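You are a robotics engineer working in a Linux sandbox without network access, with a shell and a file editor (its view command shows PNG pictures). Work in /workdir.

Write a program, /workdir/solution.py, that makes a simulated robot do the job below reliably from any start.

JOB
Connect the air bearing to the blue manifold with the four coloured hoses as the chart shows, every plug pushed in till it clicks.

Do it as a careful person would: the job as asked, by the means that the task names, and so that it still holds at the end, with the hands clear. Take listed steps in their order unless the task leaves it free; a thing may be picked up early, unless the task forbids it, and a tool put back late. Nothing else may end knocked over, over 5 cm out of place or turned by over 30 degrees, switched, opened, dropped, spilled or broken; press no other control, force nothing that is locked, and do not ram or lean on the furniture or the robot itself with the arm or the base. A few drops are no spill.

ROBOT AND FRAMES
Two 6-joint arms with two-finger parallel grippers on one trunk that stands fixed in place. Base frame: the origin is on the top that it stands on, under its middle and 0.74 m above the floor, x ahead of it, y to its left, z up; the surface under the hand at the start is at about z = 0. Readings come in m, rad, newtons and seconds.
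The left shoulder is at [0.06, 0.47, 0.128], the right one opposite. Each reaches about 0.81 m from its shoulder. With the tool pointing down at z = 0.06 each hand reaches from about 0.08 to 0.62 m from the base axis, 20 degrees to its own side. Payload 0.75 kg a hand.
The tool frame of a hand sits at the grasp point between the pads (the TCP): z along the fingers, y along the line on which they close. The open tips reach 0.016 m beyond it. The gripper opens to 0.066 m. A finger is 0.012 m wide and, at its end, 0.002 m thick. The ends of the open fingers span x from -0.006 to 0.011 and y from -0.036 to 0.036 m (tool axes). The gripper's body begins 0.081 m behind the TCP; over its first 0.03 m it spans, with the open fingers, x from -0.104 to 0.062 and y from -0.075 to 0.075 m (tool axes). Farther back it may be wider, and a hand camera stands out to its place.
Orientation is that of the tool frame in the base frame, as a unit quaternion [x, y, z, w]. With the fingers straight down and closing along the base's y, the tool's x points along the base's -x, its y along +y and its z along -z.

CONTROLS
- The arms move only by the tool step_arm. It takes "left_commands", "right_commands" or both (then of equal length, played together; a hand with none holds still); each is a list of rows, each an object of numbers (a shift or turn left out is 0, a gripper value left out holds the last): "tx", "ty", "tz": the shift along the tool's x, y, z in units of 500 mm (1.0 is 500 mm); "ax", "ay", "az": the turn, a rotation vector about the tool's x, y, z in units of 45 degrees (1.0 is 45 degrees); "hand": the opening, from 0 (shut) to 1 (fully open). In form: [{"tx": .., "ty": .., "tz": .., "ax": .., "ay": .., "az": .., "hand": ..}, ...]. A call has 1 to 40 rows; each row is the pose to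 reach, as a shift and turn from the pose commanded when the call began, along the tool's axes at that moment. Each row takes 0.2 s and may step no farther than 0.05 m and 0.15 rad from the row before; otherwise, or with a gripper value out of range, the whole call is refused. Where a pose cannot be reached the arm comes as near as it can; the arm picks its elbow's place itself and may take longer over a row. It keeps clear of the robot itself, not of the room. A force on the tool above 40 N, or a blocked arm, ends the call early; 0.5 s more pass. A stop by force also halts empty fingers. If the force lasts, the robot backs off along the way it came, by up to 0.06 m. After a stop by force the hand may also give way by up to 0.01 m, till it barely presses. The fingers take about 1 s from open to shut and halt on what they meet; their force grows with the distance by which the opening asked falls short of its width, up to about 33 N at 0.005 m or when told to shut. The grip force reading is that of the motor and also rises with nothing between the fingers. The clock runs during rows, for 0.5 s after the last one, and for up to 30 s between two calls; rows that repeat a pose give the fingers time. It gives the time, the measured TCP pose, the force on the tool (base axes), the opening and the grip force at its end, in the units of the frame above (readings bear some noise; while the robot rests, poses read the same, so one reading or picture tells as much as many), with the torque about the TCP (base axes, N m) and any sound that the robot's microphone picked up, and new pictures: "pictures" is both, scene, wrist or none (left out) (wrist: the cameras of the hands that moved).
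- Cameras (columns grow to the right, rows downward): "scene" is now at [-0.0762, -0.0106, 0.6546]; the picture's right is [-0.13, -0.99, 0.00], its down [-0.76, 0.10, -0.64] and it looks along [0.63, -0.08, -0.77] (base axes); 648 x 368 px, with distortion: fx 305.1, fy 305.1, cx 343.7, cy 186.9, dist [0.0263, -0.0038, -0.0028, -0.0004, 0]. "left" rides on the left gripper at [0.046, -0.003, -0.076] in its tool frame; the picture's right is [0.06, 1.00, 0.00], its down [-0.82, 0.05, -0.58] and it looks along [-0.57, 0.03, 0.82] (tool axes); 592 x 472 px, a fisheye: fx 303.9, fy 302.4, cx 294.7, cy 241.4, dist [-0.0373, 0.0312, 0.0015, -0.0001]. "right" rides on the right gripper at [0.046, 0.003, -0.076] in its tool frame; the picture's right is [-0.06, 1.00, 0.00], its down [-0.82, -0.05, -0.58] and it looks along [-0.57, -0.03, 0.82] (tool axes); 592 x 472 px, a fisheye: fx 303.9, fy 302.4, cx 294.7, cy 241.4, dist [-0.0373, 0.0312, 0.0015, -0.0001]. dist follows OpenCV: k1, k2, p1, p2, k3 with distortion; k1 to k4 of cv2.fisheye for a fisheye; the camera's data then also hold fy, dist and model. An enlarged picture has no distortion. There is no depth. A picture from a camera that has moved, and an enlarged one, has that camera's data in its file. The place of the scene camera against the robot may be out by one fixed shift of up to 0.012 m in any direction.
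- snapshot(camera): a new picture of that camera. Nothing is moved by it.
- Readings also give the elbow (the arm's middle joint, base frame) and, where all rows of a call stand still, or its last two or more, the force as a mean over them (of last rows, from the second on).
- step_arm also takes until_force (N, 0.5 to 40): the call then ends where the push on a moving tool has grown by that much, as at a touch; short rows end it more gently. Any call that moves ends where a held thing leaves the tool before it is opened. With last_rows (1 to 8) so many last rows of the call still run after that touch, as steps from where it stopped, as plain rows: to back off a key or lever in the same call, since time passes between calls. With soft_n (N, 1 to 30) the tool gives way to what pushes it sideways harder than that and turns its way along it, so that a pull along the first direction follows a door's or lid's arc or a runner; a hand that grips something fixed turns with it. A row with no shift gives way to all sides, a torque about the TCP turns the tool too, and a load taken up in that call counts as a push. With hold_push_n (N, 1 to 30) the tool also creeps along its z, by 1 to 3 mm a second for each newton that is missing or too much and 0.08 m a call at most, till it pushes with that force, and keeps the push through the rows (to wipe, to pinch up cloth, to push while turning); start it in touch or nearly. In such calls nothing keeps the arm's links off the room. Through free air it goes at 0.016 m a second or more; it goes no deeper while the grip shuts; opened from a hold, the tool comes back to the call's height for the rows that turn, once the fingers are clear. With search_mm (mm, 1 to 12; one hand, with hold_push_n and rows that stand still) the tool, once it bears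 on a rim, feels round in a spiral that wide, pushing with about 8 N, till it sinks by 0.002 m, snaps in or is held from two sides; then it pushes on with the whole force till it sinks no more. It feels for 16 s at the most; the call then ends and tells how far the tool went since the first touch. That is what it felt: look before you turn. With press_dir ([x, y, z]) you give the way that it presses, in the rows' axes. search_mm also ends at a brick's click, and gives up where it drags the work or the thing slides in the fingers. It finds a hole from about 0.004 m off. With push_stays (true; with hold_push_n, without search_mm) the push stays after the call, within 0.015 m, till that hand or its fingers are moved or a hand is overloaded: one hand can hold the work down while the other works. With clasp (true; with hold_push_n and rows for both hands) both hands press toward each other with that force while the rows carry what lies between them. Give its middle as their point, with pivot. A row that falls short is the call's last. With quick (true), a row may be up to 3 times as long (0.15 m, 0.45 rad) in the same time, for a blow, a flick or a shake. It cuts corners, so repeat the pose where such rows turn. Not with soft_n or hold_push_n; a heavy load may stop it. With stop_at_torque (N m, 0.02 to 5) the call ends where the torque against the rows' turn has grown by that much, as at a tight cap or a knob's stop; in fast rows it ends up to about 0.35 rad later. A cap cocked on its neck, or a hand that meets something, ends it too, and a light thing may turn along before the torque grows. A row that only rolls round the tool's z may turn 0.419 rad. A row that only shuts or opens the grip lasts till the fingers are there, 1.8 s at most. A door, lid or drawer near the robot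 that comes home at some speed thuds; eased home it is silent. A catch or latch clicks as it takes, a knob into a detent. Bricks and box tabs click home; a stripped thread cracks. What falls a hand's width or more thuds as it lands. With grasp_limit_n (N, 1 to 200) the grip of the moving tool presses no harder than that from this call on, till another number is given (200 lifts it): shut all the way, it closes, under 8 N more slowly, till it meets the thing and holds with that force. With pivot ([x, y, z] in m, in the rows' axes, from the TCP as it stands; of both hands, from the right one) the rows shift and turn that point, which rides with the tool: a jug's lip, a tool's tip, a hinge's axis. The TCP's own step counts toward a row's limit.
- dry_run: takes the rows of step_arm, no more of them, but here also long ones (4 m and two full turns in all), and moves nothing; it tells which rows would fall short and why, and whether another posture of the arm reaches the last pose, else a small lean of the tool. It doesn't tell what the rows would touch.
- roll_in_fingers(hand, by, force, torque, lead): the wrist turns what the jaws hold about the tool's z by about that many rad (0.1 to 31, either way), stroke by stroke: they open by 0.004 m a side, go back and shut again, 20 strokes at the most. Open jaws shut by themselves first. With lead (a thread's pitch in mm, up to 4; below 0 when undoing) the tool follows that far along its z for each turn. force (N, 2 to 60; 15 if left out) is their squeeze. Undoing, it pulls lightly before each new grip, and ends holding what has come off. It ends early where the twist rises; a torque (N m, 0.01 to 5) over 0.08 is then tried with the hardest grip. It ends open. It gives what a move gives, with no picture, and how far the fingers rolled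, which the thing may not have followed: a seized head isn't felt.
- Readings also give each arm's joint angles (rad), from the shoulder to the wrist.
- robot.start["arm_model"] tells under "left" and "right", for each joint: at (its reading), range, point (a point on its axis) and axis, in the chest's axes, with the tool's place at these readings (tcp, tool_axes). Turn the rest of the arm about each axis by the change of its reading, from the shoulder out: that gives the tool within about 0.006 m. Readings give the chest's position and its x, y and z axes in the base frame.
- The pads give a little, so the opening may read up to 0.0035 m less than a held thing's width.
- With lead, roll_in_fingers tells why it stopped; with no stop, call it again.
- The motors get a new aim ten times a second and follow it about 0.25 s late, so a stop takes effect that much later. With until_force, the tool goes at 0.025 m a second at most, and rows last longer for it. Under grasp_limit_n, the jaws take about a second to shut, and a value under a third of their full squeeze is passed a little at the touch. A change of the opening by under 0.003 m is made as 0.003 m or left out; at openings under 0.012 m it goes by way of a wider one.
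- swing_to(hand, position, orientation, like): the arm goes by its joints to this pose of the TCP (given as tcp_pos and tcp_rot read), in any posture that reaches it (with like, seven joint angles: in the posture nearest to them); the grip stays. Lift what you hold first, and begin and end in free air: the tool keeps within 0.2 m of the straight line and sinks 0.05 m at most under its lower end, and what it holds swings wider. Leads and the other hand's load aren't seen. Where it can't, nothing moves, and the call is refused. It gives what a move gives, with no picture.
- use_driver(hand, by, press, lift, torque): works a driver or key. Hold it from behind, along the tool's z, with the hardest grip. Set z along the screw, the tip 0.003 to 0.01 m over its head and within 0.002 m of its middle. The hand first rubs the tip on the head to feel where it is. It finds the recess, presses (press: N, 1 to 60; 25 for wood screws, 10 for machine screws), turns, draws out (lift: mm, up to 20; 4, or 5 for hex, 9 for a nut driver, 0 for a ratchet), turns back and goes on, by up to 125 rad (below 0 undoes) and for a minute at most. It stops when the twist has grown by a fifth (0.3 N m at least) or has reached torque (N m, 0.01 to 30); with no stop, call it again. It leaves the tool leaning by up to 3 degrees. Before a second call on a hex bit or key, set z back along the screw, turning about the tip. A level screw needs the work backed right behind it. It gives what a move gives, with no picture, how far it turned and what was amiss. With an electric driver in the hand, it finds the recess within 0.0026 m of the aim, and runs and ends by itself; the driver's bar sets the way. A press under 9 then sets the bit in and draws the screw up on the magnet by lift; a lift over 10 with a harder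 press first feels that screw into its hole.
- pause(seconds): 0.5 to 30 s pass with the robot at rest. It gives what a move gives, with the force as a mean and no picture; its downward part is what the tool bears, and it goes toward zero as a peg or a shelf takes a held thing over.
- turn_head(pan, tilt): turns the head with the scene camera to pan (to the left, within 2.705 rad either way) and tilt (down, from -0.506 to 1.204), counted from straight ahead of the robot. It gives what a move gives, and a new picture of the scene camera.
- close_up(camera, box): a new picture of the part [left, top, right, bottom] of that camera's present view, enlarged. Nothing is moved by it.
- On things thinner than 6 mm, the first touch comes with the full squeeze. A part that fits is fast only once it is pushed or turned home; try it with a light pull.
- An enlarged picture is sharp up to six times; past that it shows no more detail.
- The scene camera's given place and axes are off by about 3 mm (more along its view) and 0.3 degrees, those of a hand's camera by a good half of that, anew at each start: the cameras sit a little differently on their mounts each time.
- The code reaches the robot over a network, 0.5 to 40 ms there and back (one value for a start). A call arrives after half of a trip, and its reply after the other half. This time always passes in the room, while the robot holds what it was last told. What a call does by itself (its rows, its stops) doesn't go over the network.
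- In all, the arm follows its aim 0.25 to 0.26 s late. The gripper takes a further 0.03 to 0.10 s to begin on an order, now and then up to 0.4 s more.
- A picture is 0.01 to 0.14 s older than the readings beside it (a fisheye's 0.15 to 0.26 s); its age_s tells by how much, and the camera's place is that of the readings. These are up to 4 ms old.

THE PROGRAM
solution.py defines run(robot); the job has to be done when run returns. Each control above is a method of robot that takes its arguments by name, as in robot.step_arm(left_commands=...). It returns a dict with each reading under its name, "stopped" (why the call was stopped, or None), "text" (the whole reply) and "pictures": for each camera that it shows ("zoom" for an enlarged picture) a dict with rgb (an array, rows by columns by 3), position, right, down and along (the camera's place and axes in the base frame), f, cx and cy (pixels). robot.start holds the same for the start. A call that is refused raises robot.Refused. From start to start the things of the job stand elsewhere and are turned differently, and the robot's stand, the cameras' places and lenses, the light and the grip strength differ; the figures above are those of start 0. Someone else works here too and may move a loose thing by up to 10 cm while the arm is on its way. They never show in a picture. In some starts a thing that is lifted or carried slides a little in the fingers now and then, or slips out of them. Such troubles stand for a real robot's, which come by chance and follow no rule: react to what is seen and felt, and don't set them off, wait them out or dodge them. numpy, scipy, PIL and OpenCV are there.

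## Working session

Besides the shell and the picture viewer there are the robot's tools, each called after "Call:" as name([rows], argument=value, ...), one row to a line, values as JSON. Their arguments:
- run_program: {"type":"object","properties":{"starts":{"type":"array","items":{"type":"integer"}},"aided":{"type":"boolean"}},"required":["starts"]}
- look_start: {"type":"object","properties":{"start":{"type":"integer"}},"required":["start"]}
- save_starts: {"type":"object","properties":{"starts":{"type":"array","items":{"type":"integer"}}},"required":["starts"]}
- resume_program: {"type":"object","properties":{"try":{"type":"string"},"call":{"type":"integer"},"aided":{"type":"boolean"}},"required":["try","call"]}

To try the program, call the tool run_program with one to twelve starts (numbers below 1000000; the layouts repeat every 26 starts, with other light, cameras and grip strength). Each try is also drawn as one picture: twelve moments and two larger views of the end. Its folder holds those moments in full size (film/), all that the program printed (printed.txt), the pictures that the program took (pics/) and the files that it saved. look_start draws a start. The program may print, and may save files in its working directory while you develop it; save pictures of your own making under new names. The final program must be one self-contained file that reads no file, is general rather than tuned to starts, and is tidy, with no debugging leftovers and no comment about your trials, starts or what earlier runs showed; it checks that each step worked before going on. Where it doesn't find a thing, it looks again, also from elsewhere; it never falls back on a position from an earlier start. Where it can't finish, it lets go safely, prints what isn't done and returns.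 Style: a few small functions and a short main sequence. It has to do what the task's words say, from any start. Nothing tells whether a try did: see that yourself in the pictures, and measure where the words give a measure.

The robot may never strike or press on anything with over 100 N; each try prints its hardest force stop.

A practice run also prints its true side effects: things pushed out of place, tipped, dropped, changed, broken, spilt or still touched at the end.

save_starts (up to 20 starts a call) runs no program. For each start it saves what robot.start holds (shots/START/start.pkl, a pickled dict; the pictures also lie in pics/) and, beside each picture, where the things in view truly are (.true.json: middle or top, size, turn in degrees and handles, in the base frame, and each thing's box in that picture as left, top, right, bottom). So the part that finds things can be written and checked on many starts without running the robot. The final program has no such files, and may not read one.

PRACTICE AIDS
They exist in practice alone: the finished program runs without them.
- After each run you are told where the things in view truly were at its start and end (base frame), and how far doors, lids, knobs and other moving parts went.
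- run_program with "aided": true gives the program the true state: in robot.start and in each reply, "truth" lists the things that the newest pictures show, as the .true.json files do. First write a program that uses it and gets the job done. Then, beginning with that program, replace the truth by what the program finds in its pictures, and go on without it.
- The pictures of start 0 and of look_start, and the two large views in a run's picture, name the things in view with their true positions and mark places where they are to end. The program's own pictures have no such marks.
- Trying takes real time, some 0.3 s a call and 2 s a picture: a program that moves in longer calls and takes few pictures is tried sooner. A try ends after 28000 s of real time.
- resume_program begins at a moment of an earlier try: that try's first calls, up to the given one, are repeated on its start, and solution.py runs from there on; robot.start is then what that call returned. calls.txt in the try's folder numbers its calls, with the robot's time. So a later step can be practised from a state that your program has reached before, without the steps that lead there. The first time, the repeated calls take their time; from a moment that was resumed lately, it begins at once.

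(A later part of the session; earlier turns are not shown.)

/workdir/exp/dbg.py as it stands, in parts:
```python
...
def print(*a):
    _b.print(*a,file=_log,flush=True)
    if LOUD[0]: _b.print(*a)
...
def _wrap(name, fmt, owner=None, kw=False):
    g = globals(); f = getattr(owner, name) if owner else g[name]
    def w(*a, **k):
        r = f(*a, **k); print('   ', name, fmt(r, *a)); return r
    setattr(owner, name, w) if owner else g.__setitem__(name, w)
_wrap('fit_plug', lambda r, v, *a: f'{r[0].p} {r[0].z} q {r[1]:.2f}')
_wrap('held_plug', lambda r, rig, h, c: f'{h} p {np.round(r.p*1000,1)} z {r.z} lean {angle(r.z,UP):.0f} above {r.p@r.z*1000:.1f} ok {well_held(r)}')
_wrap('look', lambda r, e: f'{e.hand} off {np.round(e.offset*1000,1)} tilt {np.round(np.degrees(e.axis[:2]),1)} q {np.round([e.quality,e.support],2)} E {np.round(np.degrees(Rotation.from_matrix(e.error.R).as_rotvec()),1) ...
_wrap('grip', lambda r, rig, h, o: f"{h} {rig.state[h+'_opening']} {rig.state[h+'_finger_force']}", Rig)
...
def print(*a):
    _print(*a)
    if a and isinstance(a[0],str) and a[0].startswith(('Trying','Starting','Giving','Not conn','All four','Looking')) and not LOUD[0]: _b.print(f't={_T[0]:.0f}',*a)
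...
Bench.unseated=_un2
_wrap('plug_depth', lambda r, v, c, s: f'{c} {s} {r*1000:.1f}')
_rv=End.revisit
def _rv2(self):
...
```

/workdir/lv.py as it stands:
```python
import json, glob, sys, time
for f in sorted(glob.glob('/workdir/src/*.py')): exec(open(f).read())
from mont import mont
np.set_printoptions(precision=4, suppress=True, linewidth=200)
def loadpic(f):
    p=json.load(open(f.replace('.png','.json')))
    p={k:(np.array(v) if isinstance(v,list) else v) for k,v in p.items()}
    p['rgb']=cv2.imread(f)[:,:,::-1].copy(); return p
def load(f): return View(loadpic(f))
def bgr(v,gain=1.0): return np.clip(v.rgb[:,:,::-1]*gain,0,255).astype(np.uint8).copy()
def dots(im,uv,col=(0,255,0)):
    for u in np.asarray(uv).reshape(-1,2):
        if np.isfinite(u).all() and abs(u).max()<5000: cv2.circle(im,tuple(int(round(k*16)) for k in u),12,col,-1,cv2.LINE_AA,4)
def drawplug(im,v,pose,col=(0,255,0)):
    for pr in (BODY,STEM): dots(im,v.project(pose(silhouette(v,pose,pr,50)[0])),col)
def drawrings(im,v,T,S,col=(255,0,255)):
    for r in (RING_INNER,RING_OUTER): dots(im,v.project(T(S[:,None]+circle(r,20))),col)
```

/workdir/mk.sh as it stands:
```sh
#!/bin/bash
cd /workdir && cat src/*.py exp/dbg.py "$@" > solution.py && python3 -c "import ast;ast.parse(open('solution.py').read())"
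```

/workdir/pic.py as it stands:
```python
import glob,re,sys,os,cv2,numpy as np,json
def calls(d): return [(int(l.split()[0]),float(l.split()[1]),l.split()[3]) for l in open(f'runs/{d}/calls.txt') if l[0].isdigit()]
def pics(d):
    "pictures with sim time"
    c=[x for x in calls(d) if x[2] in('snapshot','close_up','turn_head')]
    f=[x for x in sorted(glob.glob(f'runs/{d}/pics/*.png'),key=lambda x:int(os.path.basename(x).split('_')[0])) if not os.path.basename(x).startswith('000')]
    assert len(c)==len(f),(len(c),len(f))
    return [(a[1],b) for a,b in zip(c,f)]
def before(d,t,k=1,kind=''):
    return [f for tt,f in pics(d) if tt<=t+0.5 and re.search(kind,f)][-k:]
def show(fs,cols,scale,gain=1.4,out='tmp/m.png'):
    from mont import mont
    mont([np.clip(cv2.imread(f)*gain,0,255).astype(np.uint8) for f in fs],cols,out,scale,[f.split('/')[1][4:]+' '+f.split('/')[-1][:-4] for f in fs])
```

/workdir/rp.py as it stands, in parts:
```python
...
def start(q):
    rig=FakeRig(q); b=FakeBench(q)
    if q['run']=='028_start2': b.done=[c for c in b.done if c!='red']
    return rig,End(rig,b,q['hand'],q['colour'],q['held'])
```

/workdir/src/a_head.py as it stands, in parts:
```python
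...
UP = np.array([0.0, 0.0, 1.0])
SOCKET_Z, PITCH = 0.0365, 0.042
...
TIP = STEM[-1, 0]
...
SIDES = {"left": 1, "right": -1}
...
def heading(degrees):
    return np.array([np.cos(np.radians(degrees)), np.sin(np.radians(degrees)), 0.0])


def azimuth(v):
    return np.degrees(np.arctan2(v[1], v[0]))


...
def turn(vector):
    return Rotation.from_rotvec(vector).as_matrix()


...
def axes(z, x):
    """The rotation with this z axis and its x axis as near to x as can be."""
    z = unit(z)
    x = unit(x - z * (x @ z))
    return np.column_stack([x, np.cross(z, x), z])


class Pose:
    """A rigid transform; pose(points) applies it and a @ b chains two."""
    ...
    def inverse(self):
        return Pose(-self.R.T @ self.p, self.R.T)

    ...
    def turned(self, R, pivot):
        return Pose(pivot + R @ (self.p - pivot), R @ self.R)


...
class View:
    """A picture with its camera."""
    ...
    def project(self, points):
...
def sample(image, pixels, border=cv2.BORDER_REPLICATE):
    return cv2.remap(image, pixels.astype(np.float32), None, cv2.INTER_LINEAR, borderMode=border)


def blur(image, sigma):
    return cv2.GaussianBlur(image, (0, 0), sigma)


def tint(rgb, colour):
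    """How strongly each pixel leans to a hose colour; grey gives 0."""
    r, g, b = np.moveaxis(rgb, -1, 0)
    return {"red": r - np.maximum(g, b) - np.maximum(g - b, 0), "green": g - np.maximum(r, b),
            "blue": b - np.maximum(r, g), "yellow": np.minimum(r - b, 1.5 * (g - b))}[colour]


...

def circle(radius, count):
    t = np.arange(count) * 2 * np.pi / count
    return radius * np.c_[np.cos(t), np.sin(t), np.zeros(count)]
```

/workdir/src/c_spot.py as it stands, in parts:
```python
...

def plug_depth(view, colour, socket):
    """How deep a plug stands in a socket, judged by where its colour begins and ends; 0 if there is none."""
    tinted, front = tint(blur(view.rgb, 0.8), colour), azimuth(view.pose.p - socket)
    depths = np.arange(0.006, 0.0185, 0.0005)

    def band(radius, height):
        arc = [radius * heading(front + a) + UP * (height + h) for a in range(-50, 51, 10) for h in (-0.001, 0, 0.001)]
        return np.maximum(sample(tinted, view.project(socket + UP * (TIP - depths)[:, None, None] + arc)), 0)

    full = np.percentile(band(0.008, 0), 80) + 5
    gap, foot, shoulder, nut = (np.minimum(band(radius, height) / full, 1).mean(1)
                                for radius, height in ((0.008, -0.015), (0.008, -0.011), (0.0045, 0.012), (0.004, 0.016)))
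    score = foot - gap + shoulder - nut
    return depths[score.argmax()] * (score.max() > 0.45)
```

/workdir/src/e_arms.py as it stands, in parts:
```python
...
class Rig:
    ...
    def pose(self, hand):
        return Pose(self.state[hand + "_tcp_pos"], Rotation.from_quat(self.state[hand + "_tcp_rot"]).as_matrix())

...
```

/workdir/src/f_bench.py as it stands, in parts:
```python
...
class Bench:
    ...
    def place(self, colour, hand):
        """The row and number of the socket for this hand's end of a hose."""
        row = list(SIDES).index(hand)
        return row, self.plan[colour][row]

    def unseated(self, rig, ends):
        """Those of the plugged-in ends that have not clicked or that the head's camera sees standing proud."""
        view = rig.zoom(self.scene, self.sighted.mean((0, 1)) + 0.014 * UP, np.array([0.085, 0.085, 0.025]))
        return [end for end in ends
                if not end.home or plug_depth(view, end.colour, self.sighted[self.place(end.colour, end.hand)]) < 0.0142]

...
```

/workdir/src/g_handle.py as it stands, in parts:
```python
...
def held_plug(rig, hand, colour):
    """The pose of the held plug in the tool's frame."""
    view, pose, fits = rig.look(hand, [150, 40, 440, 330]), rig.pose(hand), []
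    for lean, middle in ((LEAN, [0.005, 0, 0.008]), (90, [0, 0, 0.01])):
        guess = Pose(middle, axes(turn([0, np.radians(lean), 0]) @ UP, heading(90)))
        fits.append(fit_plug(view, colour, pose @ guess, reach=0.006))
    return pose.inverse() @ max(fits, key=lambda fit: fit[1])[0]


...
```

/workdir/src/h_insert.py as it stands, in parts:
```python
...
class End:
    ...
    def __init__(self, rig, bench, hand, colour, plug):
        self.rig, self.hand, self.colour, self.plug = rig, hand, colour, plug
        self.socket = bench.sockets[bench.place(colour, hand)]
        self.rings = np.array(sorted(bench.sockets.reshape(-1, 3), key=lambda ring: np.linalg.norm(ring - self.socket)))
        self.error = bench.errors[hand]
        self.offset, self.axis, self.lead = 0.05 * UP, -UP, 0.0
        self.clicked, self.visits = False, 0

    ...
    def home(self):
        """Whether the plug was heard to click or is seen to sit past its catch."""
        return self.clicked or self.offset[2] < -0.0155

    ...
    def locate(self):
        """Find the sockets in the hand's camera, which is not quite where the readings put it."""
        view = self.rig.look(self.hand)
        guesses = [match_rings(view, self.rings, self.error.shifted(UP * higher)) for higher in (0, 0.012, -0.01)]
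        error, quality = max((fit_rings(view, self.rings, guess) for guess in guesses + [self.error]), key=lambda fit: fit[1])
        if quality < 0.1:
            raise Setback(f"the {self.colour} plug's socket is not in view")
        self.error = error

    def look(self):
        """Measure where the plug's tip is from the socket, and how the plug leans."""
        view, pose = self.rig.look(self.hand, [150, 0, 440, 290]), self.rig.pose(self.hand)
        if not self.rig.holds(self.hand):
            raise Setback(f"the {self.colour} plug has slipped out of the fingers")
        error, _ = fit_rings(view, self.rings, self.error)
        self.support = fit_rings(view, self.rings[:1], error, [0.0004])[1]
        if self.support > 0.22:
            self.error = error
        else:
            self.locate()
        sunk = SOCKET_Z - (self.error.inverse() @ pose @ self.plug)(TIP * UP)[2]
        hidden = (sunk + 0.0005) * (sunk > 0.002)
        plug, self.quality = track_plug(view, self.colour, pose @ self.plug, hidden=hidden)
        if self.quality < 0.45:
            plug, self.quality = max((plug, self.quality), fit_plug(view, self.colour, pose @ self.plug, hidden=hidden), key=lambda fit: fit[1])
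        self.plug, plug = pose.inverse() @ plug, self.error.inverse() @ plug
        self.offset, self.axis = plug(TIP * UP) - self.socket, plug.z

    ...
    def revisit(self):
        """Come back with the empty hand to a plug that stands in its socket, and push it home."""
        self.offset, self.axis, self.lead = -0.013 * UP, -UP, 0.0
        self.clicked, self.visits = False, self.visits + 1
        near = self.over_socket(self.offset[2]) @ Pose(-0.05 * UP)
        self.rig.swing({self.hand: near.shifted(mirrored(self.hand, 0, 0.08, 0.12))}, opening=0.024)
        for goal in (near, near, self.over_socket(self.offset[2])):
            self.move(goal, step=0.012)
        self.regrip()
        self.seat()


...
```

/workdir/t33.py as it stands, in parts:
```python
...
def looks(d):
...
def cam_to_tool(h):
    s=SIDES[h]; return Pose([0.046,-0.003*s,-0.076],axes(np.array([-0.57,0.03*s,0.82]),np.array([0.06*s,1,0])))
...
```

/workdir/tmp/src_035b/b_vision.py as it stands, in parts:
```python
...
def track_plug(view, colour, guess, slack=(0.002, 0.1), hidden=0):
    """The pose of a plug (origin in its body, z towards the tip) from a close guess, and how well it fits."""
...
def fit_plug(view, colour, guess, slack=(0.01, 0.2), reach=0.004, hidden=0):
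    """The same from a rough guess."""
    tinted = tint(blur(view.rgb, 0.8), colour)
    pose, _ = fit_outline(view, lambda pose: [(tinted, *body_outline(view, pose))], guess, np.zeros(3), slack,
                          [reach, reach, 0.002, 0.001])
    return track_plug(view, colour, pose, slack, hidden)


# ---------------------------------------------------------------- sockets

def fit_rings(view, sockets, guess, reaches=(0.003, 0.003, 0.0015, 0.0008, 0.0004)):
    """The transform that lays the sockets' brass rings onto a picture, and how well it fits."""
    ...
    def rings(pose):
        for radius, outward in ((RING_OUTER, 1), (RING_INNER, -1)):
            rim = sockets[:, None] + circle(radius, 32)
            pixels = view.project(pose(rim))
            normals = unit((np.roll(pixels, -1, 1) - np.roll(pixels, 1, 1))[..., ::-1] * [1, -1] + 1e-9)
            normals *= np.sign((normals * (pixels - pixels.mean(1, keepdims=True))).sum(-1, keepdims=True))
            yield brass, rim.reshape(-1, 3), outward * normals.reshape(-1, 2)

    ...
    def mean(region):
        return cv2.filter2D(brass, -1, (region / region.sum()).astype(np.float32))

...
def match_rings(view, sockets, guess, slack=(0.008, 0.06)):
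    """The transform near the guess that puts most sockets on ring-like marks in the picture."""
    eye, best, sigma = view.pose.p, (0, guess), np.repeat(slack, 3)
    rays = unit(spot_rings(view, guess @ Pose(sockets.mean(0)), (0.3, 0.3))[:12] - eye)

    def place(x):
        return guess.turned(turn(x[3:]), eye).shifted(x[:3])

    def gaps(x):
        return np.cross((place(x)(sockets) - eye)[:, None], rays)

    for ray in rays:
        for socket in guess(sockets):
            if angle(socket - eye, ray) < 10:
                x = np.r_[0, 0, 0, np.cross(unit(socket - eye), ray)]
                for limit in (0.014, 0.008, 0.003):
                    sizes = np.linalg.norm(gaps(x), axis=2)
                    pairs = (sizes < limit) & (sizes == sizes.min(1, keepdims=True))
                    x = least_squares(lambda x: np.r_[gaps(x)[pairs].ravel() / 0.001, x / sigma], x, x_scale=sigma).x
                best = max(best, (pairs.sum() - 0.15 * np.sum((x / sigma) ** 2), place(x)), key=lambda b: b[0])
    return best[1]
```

View /workdir/tmp/m.png

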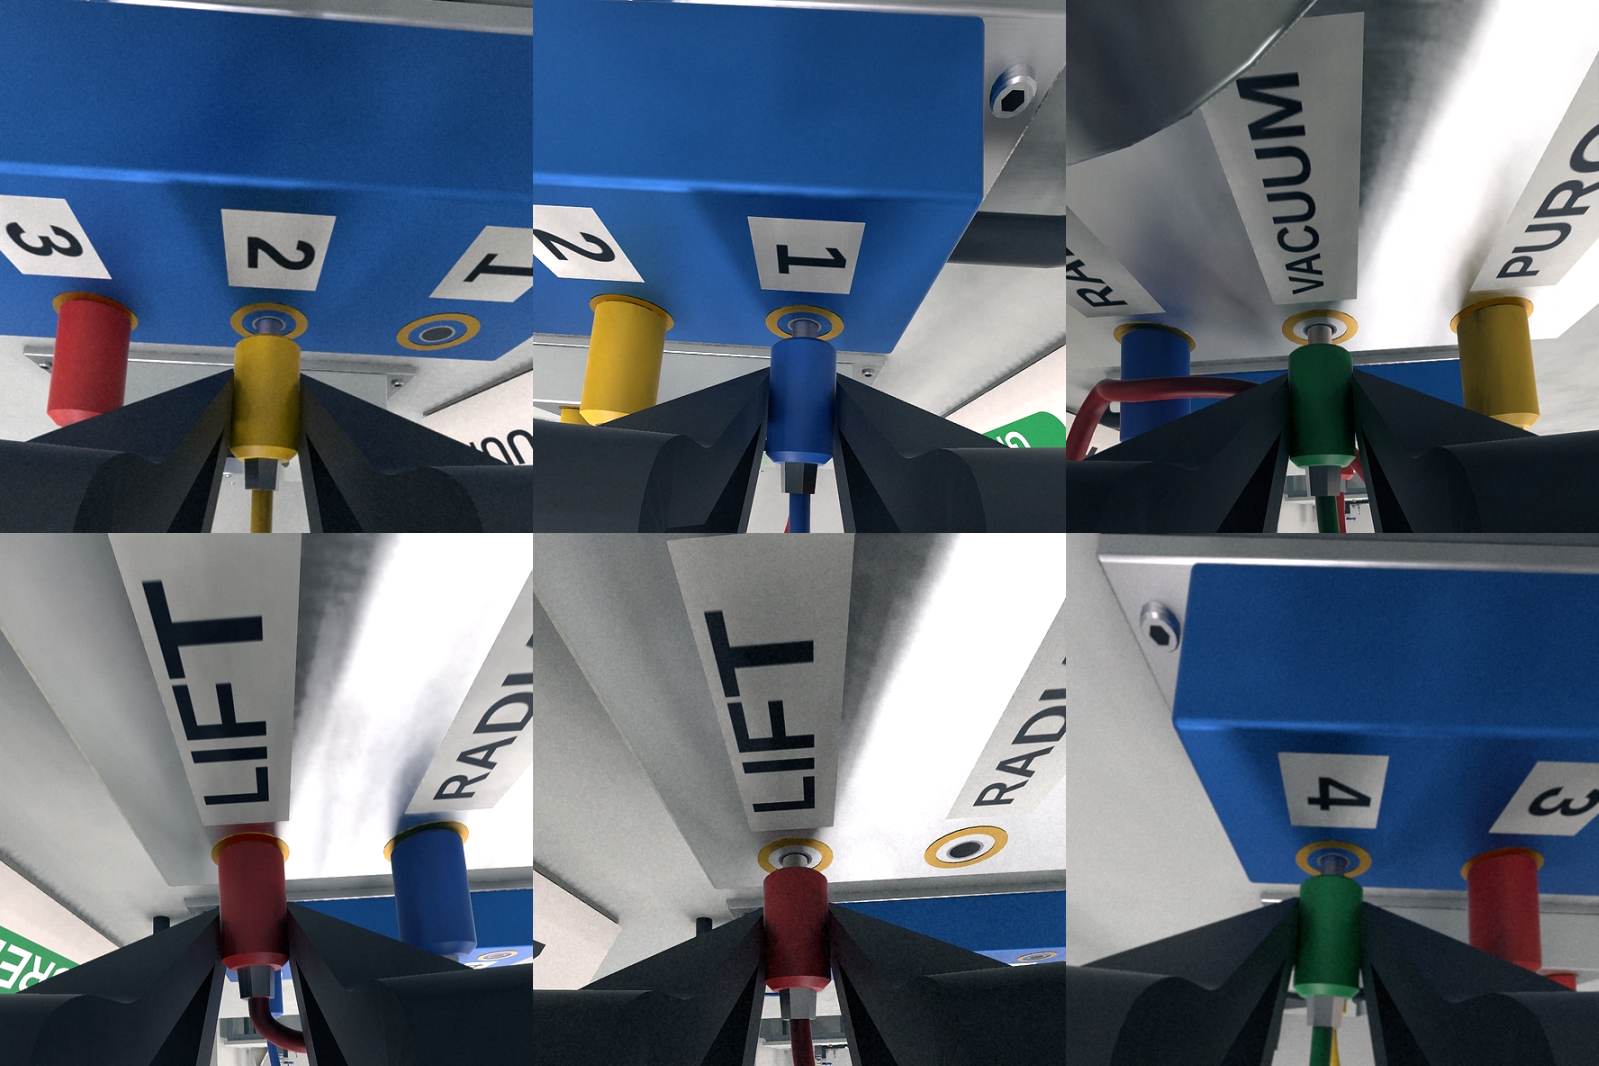

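```bash
cd /workdir && nproc; cat > t34.py <<'E'
from t33 import *
from multiprocessing import Pool
def guess_of(L,v):
    cam=Pose(v.pose.p,v.pose.R@turn([-0.319,0,0]))
    T=cam@cam_to_tool(L['h']).inverse()
    return T@Pose(L['p'],axes(turn([0,np.radians(L['lean']),0])@UP,heading(90)))
def job(a):
    d,L,shift=a; v=load(L['f']); g=guess_of(L,v); c=L['c']
    hid=lambda dz:(lambda s:(s+0.0005)*(s>0.002))(-L['depth']/1000+dz)
    ref,q0=track_plug(v,c,g,hidden=hid(0)); ref,q0=track_plug(v,c,ref,hidden=hid(0))
    g=ref@Pose(UP*shift); h=hid(shift)
    al=lambda p:(p.p-ref.p)@ref.z*1000
    t=track_plug(v,c,g,hidden=h); f=fit_plug(v,c,g,hidden=h)
    old=t if t[1]>=0.45 else max(t,f,key=lambda x:x[1]); A=max(t,f,key=lambda x:x[1])
    B=max([t]+[track_plug(v,c,g@Pose(UP*s),hidden=h) for s in (-0.003,0.003)],key=lambda x:x[1])
    C=max([t]+[track_plug(v,c,g@Pose(UP*s),hidden=h) for s in (-0.005,-0.0025,0.0025,0.005)],key=lambda x:x[1])
    return d,c,L['h'],L['t'],L['depth'],shift*1000,q0,[(al(x[0]),x[1]) for x in (old,A,B,C)]
if __name__=='__main__':
    rng=np.random.default_rng(0); J=[]
    for d in sorted(glob.glob('runs/041_start*')):
        if '1022' in d: continue
        Ls=[L for L in looks(d[5:]) if L['depth']<0]
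        for i in rng.choice(len(Ls),36,replace=False): J.append((d[5:],Ls[i],rng.choice([0,0,0.003,-0.003,0.005,-0.005])))
    t=time.time()
    with Pool(8) as p: R=p.map(job,J)
    import pickle; pickle.dump(R,open('tmp/r34.pkl','wb')); print(time.time()-t)
    for s in (0,3,-3,5,-5):
        E=np.array([[x[0] for x in r[7]] for r in R if round(r[5])==s]); print(s,len(E),'off>1mm old,A,B,C',(abs(E)>1).sum(0),'>2mm',(abs(E)>2).sum(0))
    for r in R:
        if abs(r[7][3][0])>1: print(r[:7],np.round(r[7],2).tolist())
E
OMP_NUM_THREADS=1 python3 t34.py | cut -c1-220 | head -40
```

```text
2
129.7222867012024
0 124 off>1mm old,A,B,C [ 75  80  82 101] >2mm [64 69 80 97]
3 66 off>1mm old,A,B,C [64 62 45 51] >2mm [59 55 44 45]
-3 67 off>1mm old,A,B,C [64 64 42 57] >2mm [61 61 42 56]
5 77 off>1mm old,A,B,C [77 74 77 56] >2mm [76 72 66 55]
-5 62 off>1mm old,A,B,C [60 60 62 53] >2mm [58 58 54 51]
('041_start1006', 'green', 'right', 641.4, -16.0, np.float64(0.0), 0.5942028760910034) [[0.1, 0.61], [0.1, 0.61], [2.88, 0.62], [2.67, 0.62]]
('041_start1006', 'blue', 'left', 464.6, -11.0, np.float64(3.0), 0.5768985152244568) [[2.9, 0.58], [1.85, 0.65], [0.07, 0.58], [6.23, 0.59]]
('041_start1006', 'blue', 'left', 423.8, -10.1, np.float64(3.0), 0.5259426236152649) [[2.85, 0.5], [1.55, 0.55], [2.85, 0.5], [6.47, 0.55]]
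('041_start1006', 'yellow', 'left', 253.2, -1.7, np.float64(5.0), 0.1838739663362503) [[5.13, 0.61], [5.13, 0.61], [2.24, 0.22], [5.43, 0.21]]
('041_start1006', 'red', 'left', 108.7, -8.9, np.float64(-5.0), 0.17385222017765045) [[-5.3, 0.36], [-5.3, 0.36], [-8.05, 0.42], [-9.39, 0.37]]
('041_start1006', 'red', 'right', 157.8, -9.4, np.float64(0.0), 0.3575817942619324) [[4.06, 0.48], [4.06, 0.48], [-0.43, 0.4], [-5.11, 0.48]]
('041_start1006', 'green', 'right', 630.6, -9.5, np.float64(-5.0), 0.5203993320465088) [[-4.86, 0.45], [-4.86, 0.45], [-4.86, 0.45], [-10.81, 0.52]]
('041_start1006', 'green', 'left', 614.9, -9.7, np.float64(-3.0), 0.1803077757358551) [[-6.02, 0.4], [-6.02, 0.4], [-3.63, 0.25], [-3.63, 0.25]]
('041_start1006', 'green', 'left', 577.9, -9.3, np.float64(5.0), 0.36382919549942017) [[4.46, 0.46], [-0.67, 0.53], [4.46, 0.46], [4.46, 0.46]]
('041_start1006', 'red', 'left', 106.4, -4.8, np.float64(-3.0), 0.24608369171619415) [[-4.78, 0.33], [-4.78, 0.33], [-6.25, 0.37], [-7.01, 0.44]]
('041_start1006', 'blue', 'left', 421.6, -4.7, np.float64(0.0), 0.1916123628616333) [[2.78, 0.34], [2.78, 0.34], [-3.01, 0.37], [-6.31, 0.4]]
('041_start1006', 'yellow', 'left', 254.3, -2.8, np.float64(0.0), 0.1792358011007309) [[-4.26, 0.36], [-4.26, 0.36], [-2.82, 0.26], [-5.13, 0.32]]
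('041_start1006', 'red', 'left', 107.5, -5.9, np.float64(-3.0), 0.24964621663093567) [[-2.12, 0.37], [-2.12, 0.37], [-6.18, 0.44], [-7.62, 0.55]]
('041_start1006', 'red', 'left', 104.2, -0.2, np.float64(-3.0), 0.14970006048679352) [[-2.38, 0.33], [-2.38, 0.33], [-6.03, 0.37], [-5.86, 0.42]]
('041_start1006', 'green', 'left', 573.7, -0.8, np.float64(3.0), 0.1880955994129181) [[4.13, 0.46], [4.13, 0.46], [5.66, 0.28], [5.43, 0.31]]
('041_start1006', 'blue', 'left', 461.1, -9.4, np.float64(5.0), 0.577063262462616) [[4.86, 0.55], [0.81, 0.65], [1.41, 0.61], [4.86, 0.55]]
('041_start1006', 'blue', 'right', 483.1, -9.8, np.float64(0.0), 0.4166984558105469) [[-1.0, 0.42], [-1.0, 0.42], [3.2, 0.44], [2.49, 0.43]]
('041_start1006', 'red', 'left', 145.8, -15.9, np.float64(-5.0), 0.47092393040657043) [[-5.14, 0.47], [-3.72, 0.63], [-5.14, 0.47], [-5.14, 0.47]]
('041_start1006', 'yellow', 'left', 290.2, -10.9, np.float64(0.0), 0.42944782972335815) [[-5.54, 0.48], [-5.54, 0.48], [2.91, 0.43], [5.92, 0.49]]
('041_start1006', 'green', 'right', 600.2, -5.4, np.float64(0.0), 0.5349239706993103) [[-0.02, 0.51], [-0.02, 0.51], [3.09, 0.54], [3.06, 0.54]]
('041_start1006', 'green', 'right', 602.5, -5.7, np.float64(-3.0), 0.3124082684516907) [[-2.12, 0.38], [-2.12, 0.38], [-5.11, 0.31], [-7.28, 0.39]]
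('041_start1006', 'red', 'left', 134.0, -9.5, np.float64(0.0), 0.3379610478878021) [[5.99, 0.49], [5.99, 0.49], [2.73, 0.45], [2.33, 0.44]]
('041_start1006', 'blue', 'right', 434.2, -0.1, np.float64(0.0), 0.26762789487838745) [[0.01, 0.3], [0.01, 0.3], [-3.24, 0.3], [-5.09, 0.31]]
('041_start1006', 'blue', 'right', 488.0, -11.4, np.float64(3.0), 0.24154621362686157) [[2.68, 0.43], [2.68, 0.43], [2.68, 0.43], [2.68, 0.43]]
('041_start1006', 'yellow', 'right', 307.1, -10.5, np.float64(0.0), 0.37664151191711426) [[2.9, 0.42], [2.9, 0.42], [-0.2, 0.38], [2.8, 0.38]]
('041_start1006', 'blue', 'right', 437.4, -5.2, np.float64(0.0), 0.36361396312713623) [[0.06, 0.38], [0.06, 0.38], [0.06, 0.38], [-4.96, 0.4]]
('041_start1006', 'blue', 'left', 448.2, -9.6, np.float64(-5.0), 0.3191571533679962) [[-3.13, 0.42], [-3.13, 0.42], [-9.0, 0.35], [-7.66, 0.34]]
('041_start1010', 'green', 'right', 604.8, -8.4, np.float64(5.0), 0.2998885214328766) [[6.05, 0.49], [6.05, 0.49], [6.05, 0.49], [6.05, 0.49]]
('041_start1010', 'green', 'right', 603.3, -8.5, np.float64(-5.0), 0.2806355059146881) [[-4.76, 0.38], [-4.76, 0.38], [-1.91, 0.4], [-10.3, 0.44]]
('041_start1010', 'green', 'right', 571.4, -3.4, np.float64(-5.0), 0.20257040858268738) [[-3.25, 0.27], [-3.25, 0.27], [-8.31, 0.37], [-10.27, 0.37]]
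('041_start1010', 'blue', 'right', 454.8, -9.6, np.float64(0.0), 0.28827905654907227) [[2.82, 0.58], [2.82, 0.58], [0.39, 0.28], [4.43, 0.29]]
('041_start1010', 'green', 'right', 572.4, -3.4, np.float64(0.0), 0.2439887821674347) [[1.86, 0.32], [1.86, 0.32], [-0.06, 0.24], [2.51, 0.24]]
('041_start1010', 'red', 'left', 113.1, -9.7, np.float64(-5.0), 0.36064741015434265) [[-4.72, 0.43], [-4.72, 0.43], [-1.98, 0.47], [-7.56, 0.51]]
('041_start1010', 'green', 'right', 568.1, -2.0, np.float64(0.0), 0.26285383105278015) [[1.65, 0.23], [1.65, 0.23], [2.96, 0.3], [2.79, 0.27]]Traceback (most recent call last):
  File "/workdir/t34.py", line 30, in <module>
    if abs(r[7][3][0])>1: print(r[:7],np.round(r[7],2).tolist())
                          ~~~~~^^^^^^^^^^^^^^^^^^^^^^^^^^^^^^^^^
BrokenPipeError: [Errno 32] Broken pipe
```

```bash
cd /workdir && cat > t35.py <<'E'
from t33 import *
for d in ('041_start1006','041_start1010'):
    P=pics(d); n=0
    for (t0,f0),(t1,f1) in zip(P,P[1:]):
        if t0==t1 and 'zoom' in f0 and ('left' in f1 or 'right' in f1):
            a,b=load(f0),load(f1)
            if np.linalg.norm(a.pose.p-b.pose.p)<1e-3 and n<3: n+=1; print(f1,Rotation.from_matrix(b.pose.R.T@a.pose.R).as_rotvec(),a.f,a.c,a.rgb.shape)
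import pickle
for s in (0,1006,1010):
    st=pickle.load(open(f'shots/{s}/start.pkl','rb'))
    for h in SIDES:
        T=Pose(st[h+'_tcp_pos'],Rotation.from_quat(st[h+'_tcp_rot']).as_matrix()); C=T.inverse()@View(st['pictures'][h]).pose
        print(s,h,C.p,Rotation.from_matrix(cam_to_tool(h).R.T@C.R).as_rotvec())
E
python3 t35.py
```

```text
runs/041_start1006/pics/169_left.png [-0.0001  0.0001 -0.    ] [423.9 423.9] [295.1 505.9] (592, 592, 3)
runs/041_start1006/pics/353_left.png [ 0.0001 -0.0001  0.0002] [423.9 423.9] [295.1 505.9] (592, 592, 3)
0 left [ 0.0463 -0.0019 -0.0775] [-0.0027  0.0056  0.0009]
0 right [ 0.0459  0.0027 -0.0764] [-0.0028 -0.0045  0.0009]
1006 left [ 0.0465 -0.0036 -0.0774] [-0.0053  0.0059 -0.0009]
1006 right [ 0.047   0.0028 -0.0765] [-0.0045 -0.0038 -0.0012]
1010 left [ 0.0469 -0.0033 -0.0774] [-0.003   0.0046  0.002 ]
1010 right [ 0.0464  0.0033 -0.0764] [-0.0026 -0.0041 -0.0002]
```

```bash
cd /workdir && sed -i 's/cam=Pose(v.pose.p,v.pose.R@turn(\[-0.319,0,0\]))/cam=v.pose/; s/with Pool(8)/with Pool(2)/' t34.py && sed -i "s/    ref,q0=track_plug(v,c,g,hidden=hid(0)); ref/    ref,q0=fit_plug(v,c,g,hidden=hid(0)); ref/" t34.py && OMP_NUM_THREADS=1 python3 t34.py | cut -c1-170 | head -30
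```

```text
154.01498579978943
0 124 off>1mm old,A,B,C [0 0 6 4] >2mm [0 0 6 4]
3 66 off>1mm old,A,B,C [47 12  2  2] >2mm [47 12  2  0]
-3 67 off>1mm old,A,B,C [33  2  0  2] >2mm [33  2  0  2]
5 77 off>1mm old,A,B,C [73 71 77  3] >2mm [71 67 61  3]
-5 62 off>1mm old,A,B,C [23  4 55  1] >2mm [23  4 29  0]
('041_start1010', 'yellow', 'right', 291.0, -16.8, np.float64(0.0), 0.31055110692977905) [[-0.34, 0.43], [-0.34, 0.43], [-2.2, 0.38], [-2.38, 0.39]]
('041_start1014', 'red', 'right', 147.2, -15.9, np.float64(-3.0), 0.420560747385025) [[-2.3, 0.5], [-2.3, 0.5], [0.2, 0.51], [-2.3, 0.5]]
('041_start1014', 'green', 'left', 586.3, -16.1, np.float64(-3.0), 0.5385775566101074) [[-2.41, 0.57], [-2.41, 0.57], [0.03, 0.59], [-2.41, 0.57]]
('041_start1030', 'yellow', 'right', 282.4, -15.4, np.float64(5.0), 0.38317757844924927) [[5.02, 0.51], [5.02, 0.51], [5.4, 0.39], [2.87, 0.47]]
('041_start1036', 'yellow', 'right', 325.4, -15.8, np.float64(3.0), 0.4358239769935608) [[2.99, 0.44], [2.99, 0.44], [2.99, 0.44], [-1.47, 0.44]]
('041_start1042', 'yellow', 'right', 307.0, -15.4, np.float64(0.0), 0.4403623342514038) [[-0.02, 0.44], [-0.02, 0.44], [-2.69, 0.49], [-2.67, 0.44]]
('041_start1051', 'green', 'left', 586.3, -16.3, np.float64(0.0), 0.4112149477005005) [[0.01, 0.44], [0.01, 0.44], [-2.79, 0.45], [-3.89, 0.56]]
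('041_start1054', 'blue', 'left', 408.7, -15.9, np.float64(0.0), 0.4971441924571991) [[-0.01, 0.54], [-0.04, 0.54], [-0.01, 0.54], [2.26, 0.57]]
('041_start1057', 'green', 'left', 588.2, -15.5, np.float64(3.0), 0.46737512946128845) [[-0.09, 0.46], [-0.09, 0.46], [-0.0, 0.45], [-1.22, 0.5]]
('041_start1057', 'yellow', 'right', 293.9, -15.6, np.float64(5.0), 0.3954904079437256) [[9.18, 0.4], [9.18, 0.4], [2.44, 0.41], [2.28, 0.42]]
('041_start1057', 'yellow', 'left', 262.5, -9.9, np.float64(5.0), 0.4955752193927765) [[4.88, 0.31], [4.88, 0.31], [2.25, 0.36], [2.71, 0.44]]
('041_start27', 'red', 'left', 124.4, -15.8, np.float64(-5.0), 0.5094339847564697) [[-4.45, 0.34], [-4.45, 0.34], [-0.99, 0.53], [-1.53, 0.4]]
```

```bash
cd /workdir && cat > t36.py <<'E'
from t34 import *
SL=(0,-0.0025,0.0025,-0.005,0.005,-0.0075,0.0075)
def job(a):
    d,L,shift,rot=a; v=load(L['f']); g=guess_of(L,v); c=L['c']
    hid=lambda dz:(lambda s:(s+0.0005)*(s>0.002))(-L['depth']/1000+dz)
    ref,q0=fit_plug(v,c,g,hidden=hid(0)); ref,q0=track_plug(v,c,ref,hidden=hid(0))
    g=(ref@Pose(UP*shift)).turned(turn(v.pose.R[:,0]*np.radians(rot)),ref(-0.006*UP)); h=hid(shift)
    al=lambda x:((x[0].p-ref.p)@ref.z*1000,np.linalg.norm(x[0](TIP*UP)-ref(TIP*UP))*1000,x[1])
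    same=[al(track_plug(v,c,g@Pose(UP*s),hidden=h)) for s in SL]
    own=same[:1]+[al(track_plug(v,c,g@Pose(UP*s),hidden=hid(shift+s))) for s in SL[1:]]
    return d,c,L['h'],L['t'],L['depth'],shift*1000,rot,q0,same,own,al(fit_plug(v,c,g,hidden=h))
if __name__=='__main__':
    rng=np.random.default_rng(1); J=[]
    for d in sorted(glob.glob('runs/041_start*')):
        if '1022' in d: continue
        Ls=[L for L in looks(d[5:]) if L['depth']<8]
        for i in rng.choice(len(Ls),60,replace=False):
            k=rng.random()
            J.append((d[5:],Ls[i],0 if k<0.45 else rng.uniform(-0.008,0.008),0 if k<0.8 else rng.uniform(-12,12)))
    with Pool(2) as p: R=p.map(job,J)
    import pickle; pickle.dump(R,open('tmp/r36.pkl','wb'))
E
cat > t37.py <<'E'
import pickle,numpy as np
R=pickle.load(open('tmp/r36.pkl','rb'))
groups={'still':lambda r:r[5]==0 and r[4]>-15,'still seated':lambda r:r[5]==0 and r[4]<=-15,'slid':lambda r:r[5]!=0 and r[6]==0,'slid+turned':lambda r:r[6]!=0}
print({k:sum(map(g,R)) for k,g in groups.items()})
def ev(name,f):
    print(f'{name:28s}',[(sum(abs(f(r)[0])>1.3 for r in R if g(r)),sum(f(r)[1]>2 for r in R if g(r))) for g in groups.values()])
ev('old',lambda r:r[8][0] if r[8][0][2]>=0.45 else max(r[8][0],r[10],key=lambda x:x[2]))
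for k,n in ((8,'same'),(9,'own')):
  for m in (5,7):
    for fit in (0,1):
      for bonus in (0.04,0.1):
        ev(f'{n} {m} fit{fit} b{bonus}',lambda r:max([(*r[k][0][:2],r[k][0][2]+bonus)]+r[k][1:m]+[r[10]]*fit,key=lambda x:x[2]))
E
OMP_NUM_THREADS=1 python3 t36.py; python3 t37.py | sed 's/np.int64//g'
```

```text
{'still': 291, 'still seated': 21, 'slid': 205, 'slid+turned': 143}
old                          [((0), (0)), ((0), (1)), ((107), (111)), ((78), (86))]
same 5 fit0 b0.04            [((0), (0)), ((1), (5)), ((37), (40)), ((30), (45))]
same 5 fit0 b0.1             [((0), (0)), ((0), (2)), ((41), (45)), ((35), (49))]
same 5 fit1 b0.04            [((0), (0)), ((1), (5)), ((28), (34)), ((24), (35))]
same 5 fit1 b0.1             [((0), (0)), ((0), (2)), ((34), (40)), ((29), (41))]
same 7 fit0 b0.04            [((0), (0)), ((1), (5)), ((5), (11)), ((8), (26))]
same 7 fit0 b0.1             [((0), (0)), ((0), (2)), ((9), (15)), ((13), (30))]
same 7 fit1 b0.04            [((0), (0)), ((1), (5)), ((2), (10)), ((7), (19))]
same 7 fit1 b0.1             [((0), (0)), ((0), (2)), ((8), (15)), ((10), (23))]
own 5 fit0 b0.04             [((0), (0)), ((1), (5)), ((38), (40)), ((23), (44))]
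own 5 fit0 b0.1              [((0), (0)), ((0), (2)), ((41), (45)), ((32), (48))]
own 5 fit1 b0.04             [((0), (0)), ((1), (5)), ((29), (35)), ((20), (35))]
own 5 fit1 b0.1              [((0), (0)), ((0), (2)), ((34), (40)), ((26), (40))]
own 7 fit0 b0.04             [((0), (0)), ((1), (5)), ((5), (11)), ((5), (27))]
own 7 fit0 b0.1              [((0), (0)), ((0), (2)), ((8), (14)), ((11), (30))]
own 7 fit1 b0.04             [((0), (0)), ((1), (5)), ((3), (10)), ((5), (21))]
own 7 fit1 b0.1              [((0), (0)), ((0), (2)), ((8), (14)), ((8), (24))]
```

```bash
cd /workdir && python3 - <<'E'
p='src/b_vision.py'; s=open(p).read()
s=s.replace('''

# ---------------------------------------------------------------- sockets''','''

def follow_plug(view, colour, last, hidden):
    """The same for a held plug, which may have slid or turned in the fingers since it was last seen."""
    plug, quality = track_plug(view, colour, last, hidden=hidden)
    fits = [(plug, quality + 0.06), fit_plug(view, colour, last, hidden=hidden)]
    fits += [track_plug(view, colour, last @ Pose(0.0025 * k * UP), hidden=hidden) for k in (-3, -2, -1, 1, 2, 3)]
    return best(fits)


# ---------------------------------------------------------------- sockets''')
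s=s.replace("eye, best, sigma = view.pose.p, (0, guess), np.repeat(slack, 3)","eye, fits, sigma = view.pose.p, [(guess, 0)], np.repeat(slack, 3)")
s=s.replace('''                best = max(best, (pairs.sum() - 0.15 * np.sum((x / sigma) ** 2), place(x)), key=lambda b: b[0])
    return best[1]''','''                fits.append((place(x), pairs.sum() - 0.15 * np.sum((x / sigma) ** 2)))
    return best(fits)[0]''')
open(p,'w').write(s)
p='src/a_head.py'; s=open(p).read()
s=s.replace('''def circle(radius, count):''','''def best(fits):
    """The best of some (pose, quality) pairs."""
    return max(fits, key=lambda fit: fit[1])


def circle(radius, count):''')
open(p,'w').write(s)
p='src/g_handle.py'; s=open(p).read()
s=s.replace("max(fits, key=lambda fit: fit[1])[0]","best(fits)[0]"); open(p,'w').write(s)
p='src/h_insert.py'; s=open(p).read()
s=s.replace("error, quality = max((fit_rings(view, self.rings, guess) for guess in guesses + [self.error]), key=lambda fit: fit[1])","error, quality = best(fit_rings(view, self.rings, guess) for guess in guesses + [self.error])")
old=s[s.index("        self.support = fit_rings"):s.index("        self.plug, plug = pose.inverse()")]
new='''        self.ring_seen = fit_rings(view, self.rings[:1], error, [0.0004])[1]
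        if self.ring_seen > 0.22:
            self.error = error
        else:
            self.locate()
        sunk = SOCKET_Z - (self.error.inverse() @ pose @ self.plug)(TIP * UP)[2]
        plug, self.quality = follow_plug(view, self.colour, pose @ self.plug, hidden=(sunk + 0.0005) * (sunk > 0.002))
'''
s=s.replace(old,new)
s=s.replace('''        """Whether the plug was heard to click or is seen to sit past its catch."""
        return self.clicked or self.offset[2] < -0.0155''','''        """Whether the plug was heard to click, or is seen to sit past its catch and to cover its socket's ring."""
        return self.clicked or (self.offset[2] < -0.0155 and self.ring_seen < 0.47)''')
s=s.replace("self.clicked, self.visits = False, 0","self.clicked, self.ring_seen, self.visits = False, 1.0, 0")
s=s.replace("self.offset, self.axis, self.lead = -0.013 * UP, -UP, 0.0","self.offset, self.axis, self.lead = -0.012 * UP, -UP, 0.0")
open(p,'w').write(s)
p='src/f_bench.py'; s=open(p).read()
s=s.replace("plug_depth(view, end.colour, self.sighted[self.place(end.colour, end.hand)]) < 0.0142]","stands_proud(view, end.colour, self.sighted[self.place(end.colour, end.hand)])]")
open(p,'w').write(s)
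p='src/c_spot.py'; s=open(p).read()
s=s.replace('''def plug_depth(view, colour, socket):
    """How deep a plug stands in a socket, judged by where its colour begins and ends; 0 if there is none."""''','''def stands_proud(view, colour, socket):
    """Whether a plug is seen to stand short of its seat, judged by where its colour begins and ends."""''')
s=s.replace("    return depths[score.argmax()] * (score.max() > 0.45)","    return score.max() > 0.45 and depths[score.argmax()] < 0.0133")
open(p,'w').write(s)
p='exp/dbg.py'; s=open(p).read()
s=s.replace("e.support","e.ring_seen").replace("_wrap('plug_depth', lambda r, v, c, s: f'{c} {s} {r*1000:.1f}')\n","")
s=s.replace("_wrap('fit_plug', lambda r, v, *a: f'{r[0].p} {r[0].z} q {r[1]:.2f}')\n","")
open(p,'w').write(s)
E
cat > t38.py <<'E'
from lv import *
import pickle,functools
D=pickle.load(open('tmp/depths.pkl','rb'))
ld=functools.lru_cache(4)(load)
def scores(view,colour,socket):
    tinted, front = tint(blur(view.rgb, 0.8), colour), azimuth(view.pose.p - socket)
    depths = np.arange(0.006, 0.0185, 0.0005)
    def band(radius, height):
        arc = [radius * heading(front + a) + UP * (height + h) for a in range(-50, 51, 10) for h in (-0.001, 0, 0.001)]
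        return np.maximum(sample(tinted, view.project(socket + UP * (TIP - depths)[:, None, None] + arc)), 0)
    full = np.percentile(band(0.008, 0), 80) + 5
    gap, foot, shoulder, nut = (np.minimum(band(radius, height) / full, 1).mean(1) for radius, height in ((0.008, -0.015), (0.008, -0.011), (0.0045, 0.012), (0.004, 0.016)))
    return depths,foot-gap+shoulder-nut,np.minimum(band(0.008,0)/full,1).mean(),full
R=[]
for d,f,c,s,m,t in D:
    dep,sc,body,full=scores(ld(f),c,s); R.append((d,f,c,t,dep[sc.argmax()]*1000,sc.max(),sc[dep<0.0133].max()-sc[dep>0.0143].max(),body,full))
S=[r for r in R if r[3]>=15]; P=[r for r in R if r[3]<15]
print('seated margins',np.sort([r[6] for r in S])[-25:].round(2)); print('proud margins',np.sort([r[6] for r in P])[:25].round(2))
print('seated max score',np.sort([r[5] for r in S])[:60:3].round(2)); print('seated body',np.sort([r[7] for r in S])[:60:3].round(2))
E
python3 t38.py
```

```text
seated margins [0.03 0.03 0.03 0.03 0.04 0.04 0.04 0.05 0.05 0.05 0.05 0.05 0.05 0.05 0.06 0.06 0.06 0.06 0.06 0.07 0.08 0.1  0.1  0.1  0.11]
proud margins [-0.1  -0.07 -0.07 -0.06 -0.03  0.09  0.25  0.29  0.29  0.29  0.29  0.3   0.3   0.3   0.3   0.3   0.31  0.31  0.32  0.32  0.33  0.37  0.37  0.37  0.38]
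seated max score [-0.05 -0.    0.04  0.07  0.09  0.1   0.18  0.24  0.28  0.28  0.29  0.3   0.31  0.33  0.34  0.38  0.41  0.42  0.43  0.44]
seated body [0.05 0.13 0.14 0.17 0.19 0.21 0.26 0.27 0.34 0.35 0.35 0.36 0.36 0.36 0.38 0.39 0.39 0.4  0.4  0.41]
```

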